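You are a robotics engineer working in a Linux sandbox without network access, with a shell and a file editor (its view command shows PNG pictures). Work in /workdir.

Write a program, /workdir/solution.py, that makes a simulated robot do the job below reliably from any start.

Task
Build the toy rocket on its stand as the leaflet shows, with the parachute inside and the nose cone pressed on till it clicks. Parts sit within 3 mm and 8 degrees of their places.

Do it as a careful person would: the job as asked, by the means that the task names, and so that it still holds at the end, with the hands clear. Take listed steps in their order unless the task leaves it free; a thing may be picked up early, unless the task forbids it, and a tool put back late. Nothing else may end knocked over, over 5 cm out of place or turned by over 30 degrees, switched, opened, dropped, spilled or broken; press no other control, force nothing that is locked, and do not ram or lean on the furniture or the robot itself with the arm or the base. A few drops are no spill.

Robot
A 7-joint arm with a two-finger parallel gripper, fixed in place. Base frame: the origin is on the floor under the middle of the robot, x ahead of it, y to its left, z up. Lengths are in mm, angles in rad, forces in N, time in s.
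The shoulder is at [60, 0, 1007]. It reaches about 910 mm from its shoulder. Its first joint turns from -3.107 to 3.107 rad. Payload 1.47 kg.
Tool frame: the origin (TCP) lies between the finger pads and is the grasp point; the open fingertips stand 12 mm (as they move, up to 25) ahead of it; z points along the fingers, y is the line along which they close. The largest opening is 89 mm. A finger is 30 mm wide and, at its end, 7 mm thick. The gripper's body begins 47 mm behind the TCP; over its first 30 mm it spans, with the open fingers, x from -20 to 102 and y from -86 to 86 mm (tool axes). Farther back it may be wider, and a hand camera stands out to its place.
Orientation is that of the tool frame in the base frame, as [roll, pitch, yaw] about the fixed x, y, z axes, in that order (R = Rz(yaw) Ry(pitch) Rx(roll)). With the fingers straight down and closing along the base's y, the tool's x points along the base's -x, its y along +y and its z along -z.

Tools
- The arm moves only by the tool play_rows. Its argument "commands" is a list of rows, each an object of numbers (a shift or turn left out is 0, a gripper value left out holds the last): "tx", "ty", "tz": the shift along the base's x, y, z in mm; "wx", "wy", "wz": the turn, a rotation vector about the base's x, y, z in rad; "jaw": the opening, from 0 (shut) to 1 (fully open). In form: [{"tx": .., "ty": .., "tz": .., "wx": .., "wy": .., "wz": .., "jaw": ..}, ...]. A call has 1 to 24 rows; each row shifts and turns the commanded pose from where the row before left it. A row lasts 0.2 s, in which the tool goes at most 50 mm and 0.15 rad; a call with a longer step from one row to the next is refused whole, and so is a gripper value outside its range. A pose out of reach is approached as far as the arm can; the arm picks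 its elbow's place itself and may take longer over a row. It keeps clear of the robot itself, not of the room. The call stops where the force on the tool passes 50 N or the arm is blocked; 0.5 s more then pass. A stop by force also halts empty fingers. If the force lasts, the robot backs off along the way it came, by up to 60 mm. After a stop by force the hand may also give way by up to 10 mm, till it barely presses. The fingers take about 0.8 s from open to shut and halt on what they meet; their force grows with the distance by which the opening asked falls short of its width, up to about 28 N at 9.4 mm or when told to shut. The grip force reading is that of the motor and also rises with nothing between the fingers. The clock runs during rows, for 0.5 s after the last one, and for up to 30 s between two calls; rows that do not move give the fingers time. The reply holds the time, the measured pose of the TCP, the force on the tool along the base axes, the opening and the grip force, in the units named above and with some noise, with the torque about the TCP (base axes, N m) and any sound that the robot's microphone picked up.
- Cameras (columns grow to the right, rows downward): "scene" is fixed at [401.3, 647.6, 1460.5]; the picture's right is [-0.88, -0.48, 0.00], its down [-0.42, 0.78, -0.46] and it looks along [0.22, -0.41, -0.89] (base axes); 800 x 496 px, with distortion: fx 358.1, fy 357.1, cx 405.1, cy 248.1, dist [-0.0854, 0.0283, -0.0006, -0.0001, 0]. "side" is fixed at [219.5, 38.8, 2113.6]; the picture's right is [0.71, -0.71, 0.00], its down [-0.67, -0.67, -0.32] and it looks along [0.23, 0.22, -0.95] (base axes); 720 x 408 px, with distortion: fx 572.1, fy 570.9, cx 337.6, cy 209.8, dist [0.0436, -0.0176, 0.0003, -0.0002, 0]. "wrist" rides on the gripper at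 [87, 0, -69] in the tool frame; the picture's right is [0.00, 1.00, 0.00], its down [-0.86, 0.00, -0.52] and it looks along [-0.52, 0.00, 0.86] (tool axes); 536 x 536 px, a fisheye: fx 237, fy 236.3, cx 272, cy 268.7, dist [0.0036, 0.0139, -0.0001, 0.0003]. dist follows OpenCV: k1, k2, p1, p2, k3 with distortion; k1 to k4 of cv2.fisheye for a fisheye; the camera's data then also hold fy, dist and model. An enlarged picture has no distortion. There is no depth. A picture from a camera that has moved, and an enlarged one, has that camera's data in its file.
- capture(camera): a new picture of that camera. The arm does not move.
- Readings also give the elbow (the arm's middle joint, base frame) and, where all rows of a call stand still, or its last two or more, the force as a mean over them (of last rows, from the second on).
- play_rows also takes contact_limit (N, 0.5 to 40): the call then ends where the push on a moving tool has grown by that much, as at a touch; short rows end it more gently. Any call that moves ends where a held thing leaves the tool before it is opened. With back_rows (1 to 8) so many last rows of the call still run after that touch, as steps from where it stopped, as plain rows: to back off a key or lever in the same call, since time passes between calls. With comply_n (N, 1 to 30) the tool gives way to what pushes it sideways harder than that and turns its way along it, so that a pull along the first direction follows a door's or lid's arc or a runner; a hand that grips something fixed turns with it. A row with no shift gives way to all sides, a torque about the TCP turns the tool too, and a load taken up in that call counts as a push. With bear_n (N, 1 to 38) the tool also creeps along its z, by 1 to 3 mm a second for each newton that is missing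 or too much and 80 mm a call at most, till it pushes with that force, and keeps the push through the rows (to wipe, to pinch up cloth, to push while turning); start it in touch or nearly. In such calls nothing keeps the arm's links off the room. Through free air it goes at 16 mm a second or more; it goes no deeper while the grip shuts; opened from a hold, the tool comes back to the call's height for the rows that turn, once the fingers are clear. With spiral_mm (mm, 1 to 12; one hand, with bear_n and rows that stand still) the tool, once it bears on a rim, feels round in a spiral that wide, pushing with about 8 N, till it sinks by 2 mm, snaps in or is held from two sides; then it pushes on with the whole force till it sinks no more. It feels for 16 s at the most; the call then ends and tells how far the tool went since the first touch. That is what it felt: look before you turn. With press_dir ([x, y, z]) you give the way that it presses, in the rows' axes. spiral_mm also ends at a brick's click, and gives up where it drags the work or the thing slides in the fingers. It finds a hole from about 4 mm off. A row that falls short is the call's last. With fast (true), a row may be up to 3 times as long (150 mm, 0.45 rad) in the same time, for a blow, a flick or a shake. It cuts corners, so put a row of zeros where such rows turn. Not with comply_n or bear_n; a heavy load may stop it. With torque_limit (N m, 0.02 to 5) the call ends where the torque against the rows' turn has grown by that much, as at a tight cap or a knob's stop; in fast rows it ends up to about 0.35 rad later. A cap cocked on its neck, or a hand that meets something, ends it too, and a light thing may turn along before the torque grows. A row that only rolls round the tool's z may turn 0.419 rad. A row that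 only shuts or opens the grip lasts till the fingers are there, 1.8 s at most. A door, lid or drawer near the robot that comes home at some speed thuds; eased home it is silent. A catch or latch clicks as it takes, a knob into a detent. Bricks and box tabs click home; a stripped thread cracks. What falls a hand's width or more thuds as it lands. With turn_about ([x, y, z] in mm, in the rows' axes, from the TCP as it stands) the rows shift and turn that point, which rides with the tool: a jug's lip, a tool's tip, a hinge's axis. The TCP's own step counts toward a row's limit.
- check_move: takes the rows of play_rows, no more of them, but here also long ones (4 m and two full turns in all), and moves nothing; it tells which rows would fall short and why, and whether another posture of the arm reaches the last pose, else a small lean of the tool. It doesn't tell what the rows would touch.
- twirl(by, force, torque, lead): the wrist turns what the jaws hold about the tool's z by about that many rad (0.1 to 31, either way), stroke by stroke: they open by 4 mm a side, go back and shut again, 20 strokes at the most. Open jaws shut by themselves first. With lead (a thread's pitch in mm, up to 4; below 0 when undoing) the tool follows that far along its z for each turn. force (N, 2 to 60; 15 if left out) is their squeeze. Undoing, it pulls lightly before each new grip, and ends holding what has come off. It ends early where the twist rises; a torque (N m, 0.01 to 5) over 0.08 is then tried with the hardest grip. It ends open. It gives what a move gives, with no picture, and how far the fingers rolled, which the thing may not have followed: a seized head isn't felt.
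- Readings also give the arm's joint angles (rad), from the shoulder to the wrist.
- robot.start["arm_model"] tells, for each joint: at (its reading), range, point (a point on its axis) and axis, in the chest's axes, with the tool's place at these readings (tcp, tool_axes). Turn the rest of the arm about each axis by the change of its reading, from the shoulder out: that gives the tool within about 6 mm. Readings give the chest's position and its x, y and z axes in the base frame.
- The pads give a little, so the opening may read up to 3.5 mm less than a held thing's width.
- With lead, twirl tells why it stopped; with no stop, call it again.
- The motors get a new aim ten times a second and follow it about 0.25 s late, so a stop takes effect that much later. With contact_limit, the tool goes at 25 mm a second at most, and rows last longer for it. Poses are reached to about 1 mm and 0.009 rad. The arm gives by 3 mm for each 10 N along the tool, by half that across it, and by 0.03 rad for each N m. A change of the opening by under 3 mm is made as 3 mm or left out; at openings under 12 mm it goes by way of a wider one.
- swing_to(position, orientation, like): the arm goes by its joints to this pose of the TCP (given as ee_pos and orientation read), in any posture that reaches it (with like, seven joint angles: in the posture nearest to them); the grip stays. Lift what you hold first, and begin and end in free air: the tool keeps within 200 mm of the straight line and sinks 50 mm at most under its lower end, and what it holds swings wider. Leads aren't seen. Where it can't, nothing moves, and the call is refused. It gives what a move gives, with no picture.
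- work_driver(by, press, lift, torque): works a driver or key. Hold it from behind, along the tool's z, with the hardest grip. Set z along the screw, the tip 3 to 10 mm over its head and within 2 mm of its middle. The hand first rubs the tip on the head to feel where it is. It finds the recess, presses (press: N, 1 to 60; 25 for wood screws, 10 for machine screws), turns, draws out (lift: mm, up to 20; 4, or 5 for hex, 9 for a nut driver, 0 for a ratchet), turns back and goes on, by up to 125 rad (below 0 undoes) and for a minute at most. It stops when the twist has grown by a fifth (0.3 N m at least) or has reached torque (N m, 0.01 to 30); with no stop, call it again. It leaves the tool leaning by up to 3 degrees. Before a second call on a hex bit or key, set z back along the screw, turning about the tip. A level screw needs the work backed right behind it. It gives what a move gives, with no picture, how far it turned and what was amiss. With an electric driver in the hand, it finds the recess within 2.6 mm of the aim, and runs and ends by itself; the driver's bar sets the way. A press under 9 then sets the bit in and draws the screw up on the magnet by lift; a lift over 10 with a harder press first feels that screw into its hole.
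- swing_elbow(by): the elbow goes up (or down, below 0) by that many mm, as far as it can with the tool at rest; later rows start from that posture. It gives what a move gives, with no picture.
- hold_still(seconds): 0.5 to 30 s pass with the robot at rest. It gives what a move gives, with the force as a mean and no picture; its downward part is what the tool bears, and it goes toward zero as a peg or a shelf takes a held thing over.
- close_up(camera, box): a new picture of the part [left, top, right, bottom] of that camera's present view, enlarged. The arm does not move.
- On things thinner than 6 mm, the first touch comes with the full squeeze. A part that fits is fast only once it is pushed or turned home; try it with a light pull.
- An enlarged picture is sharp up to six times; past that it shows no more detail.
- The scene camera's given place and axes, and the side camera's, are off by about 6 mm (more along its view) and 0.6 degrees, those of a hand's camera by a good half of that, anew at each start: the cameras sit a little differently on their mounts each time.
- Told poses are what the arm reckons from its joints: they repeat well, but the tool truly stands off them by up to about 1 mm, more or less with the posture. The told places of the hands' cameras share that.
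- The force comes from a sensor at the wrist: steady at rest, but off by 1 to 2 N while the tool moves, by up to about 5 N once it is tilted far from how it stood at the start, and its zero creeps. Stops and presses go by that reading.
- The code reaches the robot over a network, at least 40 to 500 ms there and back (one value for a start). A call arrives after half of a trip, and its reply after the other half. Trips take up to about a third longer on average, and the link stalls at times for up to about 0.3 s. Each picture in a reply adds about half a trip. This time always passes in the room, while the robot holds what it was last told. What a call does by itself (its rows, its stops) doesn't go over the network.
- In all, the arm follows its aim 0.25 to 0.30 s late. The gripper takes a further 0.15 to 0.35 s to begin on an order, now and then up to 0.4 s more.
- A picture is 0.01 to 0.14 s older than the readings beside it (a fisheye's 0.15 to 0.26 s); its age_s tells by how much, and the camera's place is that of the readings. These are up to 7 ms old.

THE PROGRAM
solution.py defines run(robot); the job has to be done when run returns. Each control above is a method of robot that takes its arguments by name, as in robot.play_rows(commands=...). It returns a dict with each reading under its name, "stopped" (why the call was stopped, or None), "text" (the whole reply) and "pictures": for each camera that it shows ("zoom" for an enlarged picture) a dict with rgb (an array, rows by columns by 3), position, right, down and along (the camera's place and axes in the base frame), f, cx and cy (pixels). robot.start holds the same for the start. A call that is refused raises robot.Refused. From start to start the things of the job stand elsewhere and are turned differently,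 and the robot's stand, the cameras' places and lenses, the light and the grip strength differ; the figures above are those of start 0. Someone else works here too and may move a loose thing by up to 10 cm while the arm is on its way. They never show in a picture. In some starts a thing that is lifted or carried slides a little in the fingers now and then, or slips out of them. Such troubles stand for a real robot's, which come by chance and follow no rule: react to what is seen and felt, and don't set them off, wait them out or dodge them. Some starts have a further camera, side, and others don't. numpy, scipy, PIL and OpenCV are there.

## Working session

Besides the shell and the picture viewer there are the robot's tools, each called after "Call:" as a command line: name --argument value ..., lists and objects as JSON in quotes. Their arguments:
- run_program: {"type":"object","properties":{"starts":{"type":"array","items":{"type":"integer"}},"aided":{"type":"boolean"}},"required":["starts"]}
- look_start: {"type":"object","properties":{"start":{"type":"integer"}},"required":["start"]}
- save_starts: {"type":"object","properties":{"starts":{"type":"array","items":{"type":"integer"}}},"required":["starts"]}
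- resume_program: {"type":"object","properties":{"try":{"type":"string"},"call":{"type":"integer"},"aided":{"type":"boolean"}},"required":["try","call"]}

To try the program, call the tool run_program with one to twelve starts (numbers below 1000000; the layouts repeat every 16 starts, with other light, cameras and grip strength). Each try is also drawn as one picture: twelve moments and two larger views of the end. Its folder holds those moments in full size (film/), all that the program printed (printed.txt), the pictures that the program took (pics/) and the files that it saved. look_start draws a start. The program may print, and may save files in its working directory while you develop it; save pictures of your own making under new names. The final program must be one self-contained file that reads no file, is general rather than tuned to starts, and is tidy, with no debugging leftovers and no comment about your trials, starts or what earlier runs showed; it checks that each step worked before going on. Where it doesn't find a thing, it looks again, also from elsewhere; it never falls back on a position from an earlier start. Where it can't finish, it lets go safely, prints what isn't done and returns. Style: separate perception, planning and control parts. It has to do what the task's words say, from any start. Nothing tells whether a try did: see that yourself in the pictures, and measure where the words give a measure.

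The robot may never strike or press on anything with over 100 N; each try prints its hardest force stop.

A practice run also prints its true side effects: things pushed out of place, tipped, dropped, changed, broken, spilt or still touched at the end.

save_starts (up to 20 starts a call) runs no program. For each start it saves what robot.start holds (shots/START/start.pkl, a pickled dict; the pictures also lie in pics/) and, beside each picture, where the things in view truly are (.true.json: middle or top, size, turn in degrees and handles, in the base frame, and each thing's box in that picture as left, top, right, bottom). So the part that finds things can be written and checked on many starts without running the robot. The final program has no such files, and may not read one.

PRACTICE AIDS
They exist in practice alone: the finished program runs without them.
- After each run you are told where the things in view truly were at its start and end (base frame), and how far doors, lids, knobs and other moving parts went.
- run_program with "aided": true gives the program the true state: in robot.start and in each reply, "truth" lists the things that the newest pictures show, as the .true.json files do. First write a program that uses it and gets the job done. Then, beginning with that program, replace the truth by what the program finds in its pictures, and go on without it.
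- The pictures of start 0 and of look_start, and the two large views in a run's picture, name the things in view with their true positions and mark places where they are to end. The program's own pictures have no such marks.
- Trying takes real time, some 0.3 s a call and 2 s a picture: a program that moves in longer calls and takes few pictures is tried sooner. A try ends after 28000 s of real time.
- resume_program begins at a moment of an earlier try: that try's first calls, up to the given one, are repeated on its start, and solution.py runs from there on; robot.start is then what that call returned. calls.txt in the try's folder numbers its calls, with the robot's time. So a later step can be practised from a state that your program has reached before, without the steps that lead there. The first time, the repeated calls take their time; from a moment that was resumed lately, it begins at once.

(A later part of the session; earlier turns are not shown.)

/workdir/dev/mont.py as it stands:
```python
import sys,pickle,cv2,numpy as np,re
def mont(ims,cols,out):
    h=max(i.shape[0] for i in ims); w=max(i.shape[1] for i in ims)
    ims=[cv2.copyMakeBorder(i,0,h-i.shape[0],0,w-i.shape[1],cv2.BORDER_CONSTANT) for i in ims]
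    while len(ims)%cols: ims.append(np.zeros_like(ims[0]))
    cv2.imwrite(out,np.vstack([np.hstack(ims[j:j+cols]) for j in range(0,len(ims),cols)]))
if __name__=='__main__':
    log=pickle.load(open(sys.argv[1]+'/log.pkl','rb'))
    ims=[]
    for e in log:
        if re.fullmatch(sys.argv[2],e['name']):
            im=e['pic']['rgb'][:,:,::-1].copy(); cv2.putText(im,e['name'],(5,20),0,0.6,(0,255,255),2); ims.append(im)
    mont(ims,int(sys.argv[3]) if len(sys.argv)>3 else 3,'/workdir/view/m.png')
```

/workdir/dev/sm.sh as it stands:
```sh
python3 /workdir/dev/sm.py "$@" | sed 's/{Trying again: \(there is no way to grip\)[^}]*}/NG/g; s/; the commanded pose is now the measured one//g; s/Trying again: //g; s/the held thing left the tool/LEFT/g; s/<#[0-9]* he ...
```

```bash
cd /workdir && W=1500 bash dev/sm.sh 023 12 | head -12; grep -h -E "nudging|fallen" runs/023_start12/trace.txt | cut -c1-130
```

```text
023_start12 | tail: <#28 heard: thud> {the tail section SLIP} | tail: {locate tail section} FIT o011 tail 0.38 FALLEN o012 0.41 z777 [-0.17,-0.0,0.99] FALLEN o015 0.72 z776 [-0.01,0.0,1.0] {nudge tail section} {the tail section could not be gripped where it was} | tail: {locate tail section} FALLEN o019 0.60 z777 [0.01,0.0,1.0] L0.1 F5/2 h-0.0 | fin: {locate fin} FALLEN o032 0.00 z766 [0.0,0.0,1.0] FALLEN o034 0.00 z743 [-0.05,-1.0,-0.0] <#129 heard: thud> {the fin SLIP} | fin: {locate fin} FALLEN o040 0.83 z744 [-0.05,-1.0,0.0] {locate fin} FALLEN o046 0.95 z779 [0.0,0.0,1.0] {the fin SLIP} | fin: {locate fin} FALLEN o052 0.89 z744 [-0.05,1.0,0.0] <#187 heard: thud> {the fin SLIP} | fin: {locate fin} FALLEN o058 0.86 z758 [-0.03,-1.0,0.0] <#214 heard: thud> {the fin SLIP} | fin: {locate fin} FALLEN o066 0.79 z742 [-0.04,-1.0,-0.02] {nudge fin} {the fin could not be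 gripped where it was} | fin: {locate fin} FALLEN o077 0.91 z744 [-0.04,-1.0,0.01] GE48 58/32 r660 {put_down} HELD o080 0.88 [-0.2, 0.1, 0.7] [0.0, -0.03, -0.0] n6 L0.2 F7/3 h-0.2 | fin: GE48 58/32 r600 {put_down} n8 L0.6 F7/3 h-0.7 | fin: GE48 2/90 r451 {put_down} <#420 heard: thud> GE48 58/32 r618 {put_down} HELD o106 0.75 [0.5, 0.1, 0.4] [0.01, -0.04, -0.0] n6 L-0.9 F8/1 h0.2 | fin: GE48 58/32 r409 {put_down} HELD o117 0.70 [0.2, -0.1, 1.2] [-0.01, -0.05, 0.0] n6 L-0.7 F6/1 h-0.3 | body: <#580 heard: thud> {the body tube SLIP} | body: {locate body tube} FALLEN o130 0.86 z762 [1.0,-0.0,0.01] {nudge body tube} {th
  fallen o012 tail section share 0.41 centre [362.9, 193.6, 776.6] up [-0.17, -0.0, 0.99] 3s
  fallen o015 tail section share 0.72 centre [360.5, 194.4, 776.4] up [-0.01, 0.0, 1.0] 3s
  nudging tail section from [360.5, 194.4, 776.5] up [-0.0, 0.0, 1.0] to [371.9, 236.9, 776.5] lean 40
  fallen o019 tail section share 0.60 centre [370.4, 229.0, 777.4] up [0.01, 0.0, 1.0] 3s
  fallen o032 fin share 0.00 centre [505.0, -323.0, 765.6] up [0.0, 0.0, 1.0] 1s
  fallen o034 fin share 0.00 centre [510.0, -341.0, 742.8] up [-0.05, -1.0, -0.0] 1s
  fallen o040 fin share 0.83 centre [510.9, -503.6, 744.5] up [-0.05, -1.0, 0.0] 1s
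  fallen o046 fin share 0.95 centre [501.8, -322.9, 778.6] up [0.0, 0.0, 1.0] 1s
  fallen o052 fin share 0.89 centre [330.8, -307.0, 743.7] up [-0.05, 1.0, 0.0] 1s
  fallen o058 fin share 0.86 centre [497.3, -110.9, 757.8] up [-0.03, -1.0, 0.0] 1s
  fallen o066 fin share 0.79 centre [558.6, -334.6, 742.3] up [-0.04, -1.0, -0.02] 1s
  nudging fin from [511.1, -503.3, 743.7] up [-0.05, -1.0, -0.0] to [477.1, -503.3, 743.7] lean 0
  fallen o077 fin share 0.91 centre [486.5, -503.5, 743.8] up [-0.04, -1.0, 0.01] 1s
  fallen o130 body tube share 0.86 centre [393.1, 240.0, 762.0] up [1.0, -0.0, 0.01] 1s
  nudging body tube from [393.1, 240.0, 761.0] up [1.0, -0.0, 0.0] to [384.3, 272.8, 761.0] lean 20
  fallen o134 body tube share 0.83 centre [389.2, 264.8, 761.7] up [1.0, -0.0, 0.01] 1s
  fallen o150 parachute share 0.92 centre [338.2, -3.7, 770.1] up [-0.0, -0.0, 1.0] 1s
  nudging parachute from [338.2, -3.7, 771.0] up [-0.0, -0.0, 1.0] to [400.2, 103.6, 771.0] lean 40
  fallen o154 parachute share 0.86 centre [403.0, 93.6, 771.2] up [-0.0, 0.0, 1.0] 1s
  fallen o166 nose cone share 0.00 centre [552.4, -199.9, 759.3] up [0.99, -0.01, -0.15] 2s
  fallen o169 nose cone share 0.95 centre [278.6, 92.5, 759.9] up [-0.99, -0.11, -0.12] 3s
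  nudging nose cone from [278.6, 92.5, 759.3] up [-0.98, -0.11, -0.15] to [398.4, 124.6, 759.3] lean 57
  fallen o173 nose cone share 0.95 centre [351.2, 150.9, 760.0] up [0.71, 0.7, -0.12] 3s
```

```bash
cd /workdir && n=$(grep -n "^#420 " runs/023_start12/trace.txt | cut -d: -f1); sed -n "$((n-14)),$((n+150))p" runs/023_start12/trace.txt | sed 's/ q \[[^]]*\]//' | grep -v -E ">> travel|touch|play_rows 3 |inside|press" | cut -c1-170 | head -90
```

```text
#418 t697 play_rows 1 [0.0, 0.0, 0.0]  [0.0] -> [469.7, -126.8, 769.1] F [-0.2, -0.4, -0.2] w 47.5 | 
#419 t699 play_rows 6 [0.6, -1.1, 29.9]   -> [469.5, -127.4, 799.2] F [-0.8, -0.5, -0.4] w 47.5 | 
>> park
>> put_down
#420 t702 play_rows 8 [0.0, -0.0, 159.7]   -> [470.3, -127.8, 958.9] F [-0.1, -0.4, 0.1] w 47.5 | heard: thud
#421 t706 play_rows 14 [149.6, 119.7, 17.9]   -> [619.8, -7.7, 976.6] F [-0.3, -0.7, 0.0] w 47.5 | 
#422 t709 play_rows 13 [70.0, 157.4, -17.9]   -> [689.6, 150.3, 958.9] F [0.0, -0.5, 0.0] w 47.5 | 
#423 t711 swing_to 0 [0.0, 0.0, 0.0]   -> [689.8, 149.6, 958.3] F [0.1, -0.6, 0.2] w 47.5 | 
#424 t714 play_rows 9 [0.0, 0.0, -175.0]   -> [689.5, 149.3, 783.3] F [-0.0, -0.4, -0.1] w 47.5 | 
  held o102 fin share 0.85 slid [-1.06, 0.05, 0.53] turn [-0.004, 0.009, -0.001]
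#426 t716 play_rows 5 [1.4, -1.3, -15.6] {'contact_limit': 6}  -> [691.0, 148.1, 767.8] F [-0.4, -0.5, -0.1] w 47.5 | 
#427 t717 hold_stil 0 [0.0, 0.0, 0.0] {'seconds': 0.5}  -> [691.0, 148.2, 768.0] F [-0.5, -0.5, 0.1] w 47.5 | 
#433 t726 play_rows 1 [0.0, 0.0, 0.0]  [np.float64(0.6475225225225225)] -> [691.0, 148.2, 763.6] F [-0.3, -0.9, 0.9] w 57.1 | 
#434 t728 play_rows 5 [-0.1, 2.3, 44.9]   -> [690.9, 150.5, 808.9] F [-0.1, -0.3, 0.1] w 57.1 | 
>> fetch fin tail section
>> inspect fin
#435 t729 play_rows 1 [0.0, 0.0, 0.0]  [1.0] -> [691.0, 150.4, 808.8] F [-0.1, -0.4, -0.0] w 88.8 | 
#436 t731 swing_to 0 [0.0, 0.0, 0.0]   -> [567.4, 118.9, 890.5] F [0.0, -0.8, -0.1] w 88.8 | 
  view o103 fin 0.82/1.0 stand 0.79/0.5 nose  0.71/0.5 body  0.62/0.3
  fit o104 fin share 0.92 at [692.8, 122.2, 745.3] yaw 104.2 axis [-0.969, -0.246, -0.004] moved [2.5, -0.6, 1.3]
  grip fin E48 58/32 r618
>> pick fin
#439 t739 play_rows 1 [0.0, 0.0, 0.0]  [np.float64(0.6362612612612613)] -> [567.7, 118.9, 890.1] F [-0.2, -0.9, -0.3] w 56.9 | 
#440 t742 play_rows 12 [50.5, 11.9, -95.3]   -> [617.4, 130.2, 795.0] F [0.0, -0.4, -0.2] w 56.9 | 
  fit o105 fin share 0.90 at [692.3, 122.5, 744.9] yaw 104.3 axis [-0.969, -0.247, -0.007] moved [-0.6, 0.3, 0.9]
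#442 t743 play_rows 1 [-0.7, 0.4, -0.7]   -> [617.4, 130.2, 794.3] F [-0.4, -0.5, -0.3] w 56.9 | 
#443 t746 play_rows 12 [42.9, 9.4, -25.6] {'contact_limit': 6}  -> [660.2, 140.7, 769.2] F [0.1, -0.6, -0.3] w 56.9 | 
#446 t750 hold_stil 0 [0.0, 0.0, 0.0] {'seconds': 0.5}  -> [660.2, 140.6, 768.3] F [-0.0, -0.3, -0.4] w 56.9 | 
#451 t758 play_rows 1 [0.0, 0.0, 0.0]  [0.0] -> [660.0, 141.1, 766.4] F [-0.6, 0.2, 2.9] w 47.5 | 
#452 t760 play_rows 6 [-0.4, 1.6, 29.9]   -> [659.1, 142.1, 795.1] F [0.2, -0.3, -0.2] w 47.5 | 
>> park
>> put_down
#453 t762 play_rows 7 [0.0, 0.0, 125.0]   -> [659.7, 142.1, 920.1] F [-0.2, -0.1, -0.3] w 47.5 | 
#454 t767 play_rows 21 [-5.2, 20.5, -0.0]   -> [653.8, 162.2, 919.9] F [-0.1, -1.1, 0.0] w 47.5 | 
#455 t769 play_rows 8 [0.0, 0.0, -123.2]   -> [654.2, 162.1, 796.6] F [-0.6, -0.7, 0.1] w 47.5 | 
  held o106 fin share 0.75 slid [0.47, 0.11, 0.42] turn [0.006, -0.038, -0.004]
#457 t772 play_rows 6 [-0.1, -0.2, -24.4] {'contact_limit': 6}  -> [654.4, 162.4, 771.9] F [-0.2, -0.5, 0.2] w 47.5 | 
#458 t773 hold_stil 0 [0.0, 0.0, 0.0] {'seconds': 0.5}  -> [654.7, 162.6, 772.4] F [-0.2, -0.6, 0.3] w 47.5 | 
#465 t783 play_rows 1 [0.0, 0.0, 0.0]  [np.float64(0.6475225225225225)] -> [654.2, 162.5, 767.2] F [-0.5, -0.7, 1.3] w 57.6 | 
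#466 t784 play_rows 5 [-5.4, 21.8, 39.0]   -> [648.9, 184.2, 806.2] F [-0.3, -0.5, 0.3] w 57.6 | 
>> fetch fin tail section
>> inspect fin
#467 t786 play_rows 1 [0.0, 0.0, 0.0]  [1.0] -> [649.0, 184.0, 806.1] F [-0.3, -0.5, 0.1] w 88.3 | 
#468 t788 swing_to 0 [0.0, 0.0, 0.0]   -> [567.3, 118.2, 890.2] F [0.4, -0.6, 0.3] w 88.3 | 
  view o107 fin 0.65/1.0 stand 0.83/0.5 nose  0.71/0.5 body  0.62/0.2
  fit o108 fin share 0.98 at [683.5, 145.5, 740.0] yaw -166.5 axis [0.002, 0.001, 1.0] moved [0.4, 0.1, 0.0]
  grip fin S 0/0 r617
>> pick fin
#471 t791 play_rows 1 [0.0, 0.0, 0.0]  [0.2804054054054054] -> [567.4, 118.6, 889.8] F [0.0, -0.6, -0.1] w 24.8 | 
#472 t794 play_rows 8 [83.1, 19.3, -66.1]   -> [650.1, 137.9, 823.6] F [-0.5, -0.7, -0.0] w 24.8 | 
  fit o109 fin share 1.00 at [683.1, 145.3, 740.0] yaw -166.7 axis [0.001, 0.003, 1.0] moved [-0.4, -0.2, 0.0]
#474 t795 play_rows 1 [-0.5, 0.1, 0.0]   -> [650.1, 137.9, 823.6] F [-0.4, -0.7, 0.1] w 24.8 | 
#475 t798 play_rows 10 [-0.0, -0.1, -43.2] {'contact_limit': 6}  -> [650.0, 138.0, 780.5] F [-0.2, -0.8, 0.0] w 24.8 | 
#476 t799 play_rows 1 [0.0, 0.0, 0.0]  [0.0] -> [650.0, 138.0, 780.6] F [-0.2, -0.9, -0.0] w 2.9 | 
#477 t801 play_rows 6 [-0.0, 0.1, 30.0]   -> [649.5, 138.0, 810.6] F [-0.5, -0.7, -0.2] w 2.9 | 
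>> insert tail section
#478 t803 play_rows 6 [-0.0, 0.0, 75.0]   -> [650.0, 137.7, 885.9] F [-0.1, -0.6, -0.3] w 2.9 | 
#479 t807 play_rows 15 [-110.4, -296.1, 35.6]   -> [539.2, -158.4, 921.7] F [-0.6, -0.2, -0.5] w 2.9 | 
  held o110 fin share 0.96 slid [-0.22, 0.11, 0.35] turn [-0.001, 0.011, 0.001]
#481 t810 play_rows 7 [-0.0, 0.0, -25.0] {'contact_limit': 4}  -> [539.3, -158.2, 895.8] F [-0.5, -0.4, 0.2] w 2.9 | 
  held o111 fin share 0.98 slid [-0.46, 0.1, 0.48] turn [0.001, 0.01, 0.001]
  fit o112 tail section share 0.95 at [535.9, -93.9, 767.0] yaw -85.6 axis [0.0, -0.001, 1.0] moved [-0.6, 0.2, 1.0]
#484 t814 play_rows 8 [0.0, 0.0, -29.2] {'contact_limit': 4}  -> [538.9, -139.3, 866.7] F [-0.3, -0.6, 0.3] w 2.9 | 
#485 t816 play_rows 4 [-0.0, 0.0, -2.4]   -> [539.1, -139.3, 864.1] F [-0.2, -0.8, 0.2] w 2.9 | 
#490 t826 play_rows 18 [0.0, 0.0, -46.3] {'contact_limit': 6}  -> [538.8, -139.6, 812.3] F [-0.0, -2.0, 0.3] w 2.9 | 
#491 t827 play_rows 4 [0.0, -0.2, -2.0]   -> [539.4, -140.0, 811.6] F [-0.3, -1.2, 1.6] w 2.9 | 
#492 t829 play_rows 4 [0.0, -0.1, -2.0]   -> [539.1, -140.1, 811.4] F [0.5, -1.8, 3.4] w 2.9 | 
#493 t830 play_rows 4 [0.1, -0.2, -2.0]   -> [539.6, -140.3, 811.2] F [-1.1, -1.3, 7.8] w 2.9 | 
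#494 t831 play_rows 2 [0.0, 0.0, 2.9]   -> [539.2, -140.2, 811.3] F [1.2, -1.9, 2.5] w 2.9 | 
PRINT fin left -0.89 planned 0.0
#495 t833 play_rows 1 [0.0, 0.0, 0.0]  [0.14527027027027029] -> [538.9, -139.9, 810.0] F [0.2, -0.9, 1.0] w 12.8 | 
#496 t834 play_rows 5 [-0.1, 0.9, 45.0]   -> [538.6, -139.1, 854.3] F [-0.4, -0.8, -0.1] w 12.8 | 
>> secure fin
  height o113 fin 0.2 share 0.99
>> advance fin tail section
>> fetch fin tail section
>> inspect fin
#498 t837 play_rows 1 [0.0, 0.0, 0.0]  [1.0] -> [538.6, -139.1, 854.1] F [-0.3, -0.8, -0.2] w 88.8 | 
#499 t840 swing_to 0 [0.0, 0.0, 0.0]   -> [267.3, -235.3, 889.7] F [0.0, -1.0, 0.2] w 88.8 | 
  view o114 fin h 0.91/1.0 fin 0.89/1.0 stand 0.91/0.5 nose  0.82/1.0 parac -0.14/0.0
  fit o115 fin share 0.94 at [365.0, -300.1, 745.4] yaw -122.2 axis [-0.846, 0.533, -0.006] moved [0.1, -0.2, 1.4]
  grip fin E48 58/32 r409
>> pick fin
#502 t848 play_rows 1 [0.0, 0.0, 0.0]  [np.float64(0.6362612612612613)] -> [267.5, -235.2, 889.8] F [-0.1, -1.1, 0.2] w 56.9 | 
#503 t852 play_rows 14 [23.5, -49.5, -95.2]   -> [291.5, -285.4, 794.3] F [-0.3, -0.7, 0.1] w 56.9 | 
  fit o116 fin share 0.94 at [364.5, -299.9, 745.3] yaw -122.2 axis [-0.846, 0.533, -0.008] moved [-0.5, 0.2, 1.3]
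#505 t854 play_rows 1 [-0.7, 0.1, -0.4]   -> [290.4, -284.8, 794.2] F [-0.3, -0.7, 0.3] w 56.9 | 
#506 t857 play_rows 12 [38.0, -22.2, -25.5] {'contact_limit': 6}  -> [329.5, -306.8, 769.1] F [-0.4, -0.7, -0.1] w 56.9 | 
#509 t860 hold_stil 0 [0.0, 0.0, 0.0] {'seconds': 0.5}  -> [328.1, -307.2, 769.4] F [-0.3, -0.5, 0.0] w 56.9 | 
```

```bash
cd /workdir && for s in 7 3; do echo == $s; grep -E "nudging|fallen|PRINT Try|  fit o.* fin " runs/023_start$s/trace.txt | cut -c1-130 | awk '/nudging fin/{f=1} f||/fallen.*fin/' | head -22; done; echo == 5; n=$(grep -n "advance body" runs/023_start5/trace.txt | head -1| cut -d: -f1); sed -n "$n,\$p" runs/023_start5/trace.txt | grep -E "nudging|fallen|PRINT Try|  fit |thud|height|grip|held" | sed 's/ q \[[^]]*\]//; s/ F \[[^]]*\]//' | cut -c1-130 | head -16
```

```text
== 7
  fallen o029 fin share 0.84 centre [714.5, 66.8, 764.3] up [1.0, 0.0, 0.0] 1s
  fallen o035 fin share 0.86 centre [675.2, -25.1, 776.2] up [1.0, -0.0, 0.0] 1s
  fallen o041 fin share 0.76 centre [765.4, 91.8, 741.9] up [-0.05, 1.0, 0.02] 1s
  nudging fin from [765.4, 91.8, 742.8] up [-0.05, 1.0, 0.0] to [706.0, 151.2, 742.8] lean 20
PRINT Trying again: the fin could not be gripped where it was
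  fit o048 fin holder share 1.00 at [697.2, -30.4, 740.1] yaw -43.3 axis [0.001, -0.0, 1.0] moved [0.0, -0.2, 0.1]
  fallen o050 fin share 0.88 centre [713.9, 140.7, 743.6] up [-0.06, 1.0, 0.01] 1s
  fit o052 fin share 0.99 at [726.1, 173.4, 745.2] yaw -62.2 axis [-0.884, -0.467, -0.002] moved [0.5, -0.2, 1.2]
  fit o055 fin holder share 1.00 at [695.9, -30.0, 739.7] yaw -43.3 axis [0.001, -0.0, 1.0] moved [-1.4, 0.3, -0.3]
  fit o057 fin share 0.94 at [740.6, 49.8, 740.6] yaw -9.6 axis [-0.897, 0.441, 0.008] moved [-0.3, -0.1, 0.0]
  fit o058 fin share 0.88 at [741.2, 49.7, 740.7] yaw -1.1 axis [-0.895, 0.447, 0.008] moved [0.5, -0.1, 0.1]
  fit o061 fin holder share 1.00 at [697.4, -30.2, 739.9] yaw -43.3 axis [0.001, -0.0, 1.0] moved [1.5, -0.1, -0.1]
  fit o063 fin share 0.95 at [200.1, 415.4, 740.0] yaw 103.2 axis [0.005, 0.002, 1.0] moved [-0.2, -1.4, 0.0]
  fit o064 fin share 0.95 at [200.0, 416.0, 740.0] yaw 103.4 axis [-0.002, -0.0, 1.0] moved [-0.2, 0.5, -0.0]
  fit o070 fin holder share 1.00 at [697.5, -30.3, 739.9] yaw -43.3 axis [0.001, -0.0, 1.0] moved [0.1, -0.2, -0.1]
  fit o072 fin share 0.94 at [696.7, -39.1, 752.6] yaw -173.6 axis [-0.843, 0.538, -0.003] moved [0.1, -0.0, 0.1]
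  fit o074 fin share 0.93 at [334.8, 414.6, 744.9] yaw -52.7 axis [-0.796, -0.606, -0.004] moved [-1.1, 0.2, 0.9]
  fit o075 fin share 0.92 at [335.1, 415.2, 744.7] yaw -52.8 axis [-0.797, -0.604, -0.006] moved [0.2, 0.6, 0.7]
  fit o078 fin holder share 1.00 at [697.4, -30.1, 740.1] yaw -43.3 axis [0.001, -0.0, 1.0] moved [-0.1, 0.2, 0.1]
  fit o080 fin share 0.96 at [309.9, 393.3, 740.0] yaw -36.1 axis [0.002, 0.001, 1.0] moved [-0.8, -0.5, -0.0]
  fit o081 fin share 0.90 at [310.8, 393.3, 740.0] yaw -36.2 axis [-0.002, -0.002, 1.0] moved [0.9, -0.1, -0.0]
  fit o087 fin holder share 1.00 at [697.5, -30.0, 740.0] yaw -43.3 axis [0.001, -0.0, 1.0] moved [0.1, 0.1, -0.0]
== 3
  fallen o033 fin share 0.72 centre [607.8, 78.5, 777.9] up [0.0, 0.0, 1.0] 1s
  fallen o046 fin share 0.93 centre [601.9, 191.5, 751.9] up [-0.65, 0.0, -0.76] 1s
  fallen o052 fin share 0.94 centre [615.7, 214.3, 744.6] up [-0.04, -1.0, 0.01] 1s
  fallen o058 fin share 0.93 centre [349.5, 310.2, 764.5] up [0.94, -0.34, 0.0] 1s
  nudging fin from [602.0, 191.8, 751.6] up [-0.65, -0.0, -0.76] to [716.0, 191.8, 751.6] lean 20
PRINT Trying again: the fin could not be gripped where it was
  fit o065 fin holder share 1.00 at [555.4, 89.7, 740.1] yaw -50.3 axis [-0.0, 0.0, 1.0] moved [-0.1, -0.2, 0.1]
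  fallen o067 fin share 0.47 centre [639.3, 219.9, 747.2] up [0.13, 0.99, -0.01] 1s
  fit o073 fin share 0.29 at [637.9, 256.5, 744.1] yaw -151.7 axis [0.474, -0.881, -0.0] moved [11.2, 9.5, 0.0]
  fallen o075 fin share 0.84 centre [640.2, 201.5, 745.1] up [-0.18, -0.97, -0.14] 1s
  fit o077 fin share 0.89 at [647.0, 235.0, 753.3] yaw -149.5 axis [0.523, -0.84, -0.143] moved [0.3, 0.1, 0.4]
  fit o080 fin holder share 1.00 at [555.4, 90.0, 739.8] yaw -50.2 axis [-0.0, 0.001, 1.0] moved [0.1, 0.3, -0.2]
  fallen o082 fin share 0.81 centre [640.5, 220.7, 742.3] up [-0.07, -1.0, -0.03] 1s
  fit o084 fin share 0.96 at [639.2, 254.9, 744.3] yaw -134.9 axis [0.708, -0.707, 0.003] moved [0.6, -0.7, 0.3]
  fit o087 fin share 0.93 at [499.3, 248.2, 745.5] yaw 138.1 axis [-0.668, -0.744, -0.005] moved [-0.4, -0.2, 1.4]
  fit o088 fin share 0.90 at [498.9, 248.2, 745.1] yaw 137.9 axis [-0.67, -0.743, -0.007] moved [-0.4, -0.0, 1.1]
  fit o091 fin share 0.96 at [476.6, 224.7, 740.0] yaw 121.8 axis [0.001, -0.0, 1.0] moved [-0.7, 0.0, 0.0]
  fit o092 fin share 0.94 at [476.5, 224.7, 740.1] yaw 121.8 axis [-0.001, 0.0, 1.0] moved [-0.1, -0.0, 0.1]
  fit o098 fin share 0.94 at [274.8, 429.8, 745.3] yaw 139.8 axis [-0.646, -0.764, -0.006] moved [0.2, 0.5, 1.3]
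  fit o099 fin share 0.90 at [274.4, 429.4, 744.6] yaw 139.8 axis [-0.646, -0.763, -0.005] moved [-0.4, -0.4, 0.5]
  fit o102 fin share 0.95 at [263.9, 428.4, 740.0] yaw -172.3 axis [0.001, -0.001, 1.0] moved [0.3, 0.5, 0.0]
  fit o103 fin share 0.95 at [263.5, 428.1, 739.9] yaw -172.3 axis [0.002, -0.001, 1.0] moved [-0.5, -0.3, -0.1]
== 5
  fit o111 body tube share 0.98 at [406.8, 464.5, 740.9] yaw -0.0 axis [-0.001, -0.0, 1.0] moved [2.1, 0.5, 0.9]
  grip body S 0/0 r580
  fit o112 body tube share 0.89 at [407.0, 464.5, 740.5] yaw -0.0 axis [-0.001, -0.001, 1.0] moved [0.2, 0.0, 0.5]
  held o113 body tube share 0.28 slid [4.6, 0.25, 28.52] turn [0.002, -0.345, 0.014]
#572 t1135 play_rows 6 [0.0, 0.0, -25.0] {'contact_limit': 4}  -> [459.8, 319.8, 938.4] w 32.3 | stopped in row 6: the held thing 
PRINT Trying again: the body tube slipped out of the fingers
  height o114 body tube -1.3 share 0.46
  fit o115 body tube share 0.13 at [477.8, 333.7, 822.0] yaw -21.6 axis [-0.0, 0.0, 1.0] moved [4.4, 2.8, 0.0]
PRINT Trying again: the body tube is not where it was
  fit o117 stand share 1.00 at [473.8, 331.1, 740.6] yaw 53.4 axis [-0.0, 0.0, 1.0] moved [0.3, 0.2, 0.6]
  height o118 body tube 0.6 share 0.28
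  height o119 body tube 0.7 share 0.29
  fit o120 tail section share 0.94 at [473.6, 330.9, 766.2] yaw 53.4 axis [-0.001, 0.0, 1.0] moved [-0.2, -0.3, 0.2]
PRINT Trying again: the body tube is not in its place
  fit o122 body tube share 0.32 at [316.7, 556.0, 761.1] yaw 37.5 axis [0.795, 0.607, -0.005] moved [-83.2, -33.2, 0.3]
  fallen o123 body tube share 0.87 centre [354.3, 583.9, 761.8] up [1.0, -0.0, 0.0] 1s
```

```bash
cd /workdir/dev && python3 - <<'E'
import cv2,glob
from mont import mont
def L(r,n): 
    im=cv2.imread(f'../runs/023_start{r}/o{n:03d}.jpg'); cv2.putText(im,f'{r}:{n}',(5,520),0,0.6,(0,255,255),2); return im
mont([L(5,113),L(5,114),L(7,35),L(7,87),L(3,58),L(3,59)],3,'/workdir/view/m.png')
E
n=$(grep -n "^#572 " ../runs/023_start5/trace.txt | cut -d: -f1); sed -n "$((n-12)),$((n+3))p" ../runs/023_start5/trace.txt | sed 's/ q \[[^]]*\]//' | cut -c1-170;  grep -E "nose|thud" ../runs/023_start5/trace.txt | grep -v view | sed 's/ q \[[^]]*\]//' | cut -c1-150 | sed -n '/advance nose/,$p' | head -9;  grep -E "  grip fin|fit o.* fin share" ../runs/023_start7/trace.txt | tail -3 | cut -c1-150; grep -E "  grip fin|fit o.* fin share" ../runs/023_start3/trace.txt | tail -3 | cut -c1-150
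```

```text
#562 t1116 play_rows 3 [-0.5, -0.0, 0.5]   -> [406.2, 464.3, 822.9] F [-0.1, 0.1, -0.5] w 64.0 | 
#563 t1117 play_rows 3 [0.5, 0.0, -0.7]   -> [407.3, 464.1, 822.6] F [-0.0, 0.0, -0.5] w 64.0 | 
#564 t1119 play_rows 1 [0.0, 0.0, 0.0]  [0.0] -> [407.2, 464.2, 822.8] F [-0.1, 0.1, -0.5] w 41.2 | 
#565 t1121 play_rows 5 [-0.0, 0.0, 20.0]   -> [407.3, 464.2, 842.6] F [0.3, 0.1, -0.8] w 41.2 | 
#566 t1123 play_rows 5 [0.0, 0.0, 75.0]   -> [406.5, 463.7, 917.6] F [-0.1, 0.5, -0.6] w 41.2 | 
#567 t1126 play_rows 5 [45.4, -91.1, 15.0]   -> [452.1, 372.9, 932.1] F [0.0, 0.4, -0.7] w 41.2 | 
#568 t1127 play_rows 5 [21.4, -43.0, 0.0]  [0.7545045045045046] -> [473.5, 330.0, 932.2] F [-0.6, 0.2, -0.2] w 67.7 | 
#569 t1130 play_rows 1 [0.0, 0.0, 0.0]  [0.0] -> [473.6, 330.1, 932.4] F [-0.5, 0.3, -0.1] w 43.2 | 
>> insert tail section
>> travel
#570 t1132 play_rows 6 [-14.3, -10.6, 30.7]   -> [459.4, 319.5, 963.3] F [-0.2, 0.4, -0.7] w 43.2 | 
  held o113 body tube share 0.28 slid [4.6, 0.25, 28.52] turn [0.002, -0.345, 0.014]
#572 t1135 play_rows 6 [0.0, 0.0, -25.0] {'contact_limit': 4}  -> [459.8, 319.8, 938.4] F [0.0, -0.1, -0.2] w 32.3 | stopped in row 6: the held thing left the tool; the c
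#573 t1137 hold_stil 0 [0.0, 0.0, 0.0] {'seconds': 1.0}  -> [459.7, 320.0, 938.5] F [0.0, -0.0, -0.2] w 0.0 | 
#574 t1139 play_rows 1 [0.0, 0.0, 0.0]  [0.5855855855855856] -> [459.7, 320.0, 938.5] F [0.0, -0.0, -0.2] w 52.1 | 
#575 t1142 play_rows 8 [0.0, 0.0, 24.5]   -> [459.5, 319.7, 963.1] F [0.1, 0.2, -0.4] w 52.1 | 
>> advance nose cone body tube
>> fetch nose cone body tube
>> inspect nose cone
  fit o159 nose cone share 0.99 at [354.8, 226.6, 765.4] yaw 73.3 axis [0.283, 0.944, -0.17] moved [0.3, 1.6, 0.8]
  grip nose S 16/84 r402
>> pick nose cone
  fit o160 nose cone share 0.98 at [354.3, 226.1, 766.2] yaw 73.3 axis [0.281, 0.941, -0.187] moved [-0.4, -0.4, 1.6]
#779 t1536 play_rows 1 [0.0, 0.0, 0.0]  [0.0] -> [403.7, 284.3, 878.7] F [-0.2, 0.2, -0.6] w 0.0 | heard: thud, thud
PRINT Trying again: the nose cone slipped out of the fingers
  fit o134 fin share 0.98 at [671.7, -24.4, 753.8] yaw 172.7 axis [-0.851, 0.525, -0.008] moved [0.1, 0.2, 0.0]
  fit o138 fin share 0.97 at [671.5, -24.4, 753.9] yaw 175.8 axis [-0.851, 0.525, -0.007] moved [-0.2, -0.0, 0.1]
  fit o142 fin share 0.98 at [671.6, -24.3, 753.9] yaw 179.1 axis [-0.851, 0.525, -0.007] moved [0.1, 0.2, -0.0]
  fit o152 fin share 0.71 at [366.4, 289.6, 744.5] yaw 55.5 axis [-0.754, 0.489, 0.01] moved [0.0, -0.0, 1.6]
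  grip fin E51 26/90 r425
  fit o153 fin share 0.32 at [355.7, 280.0, 752.1] yaw 56.5 axis [-0.322, 0.207, 0.004] moved [-10.7, -9.6, 7.6]
```

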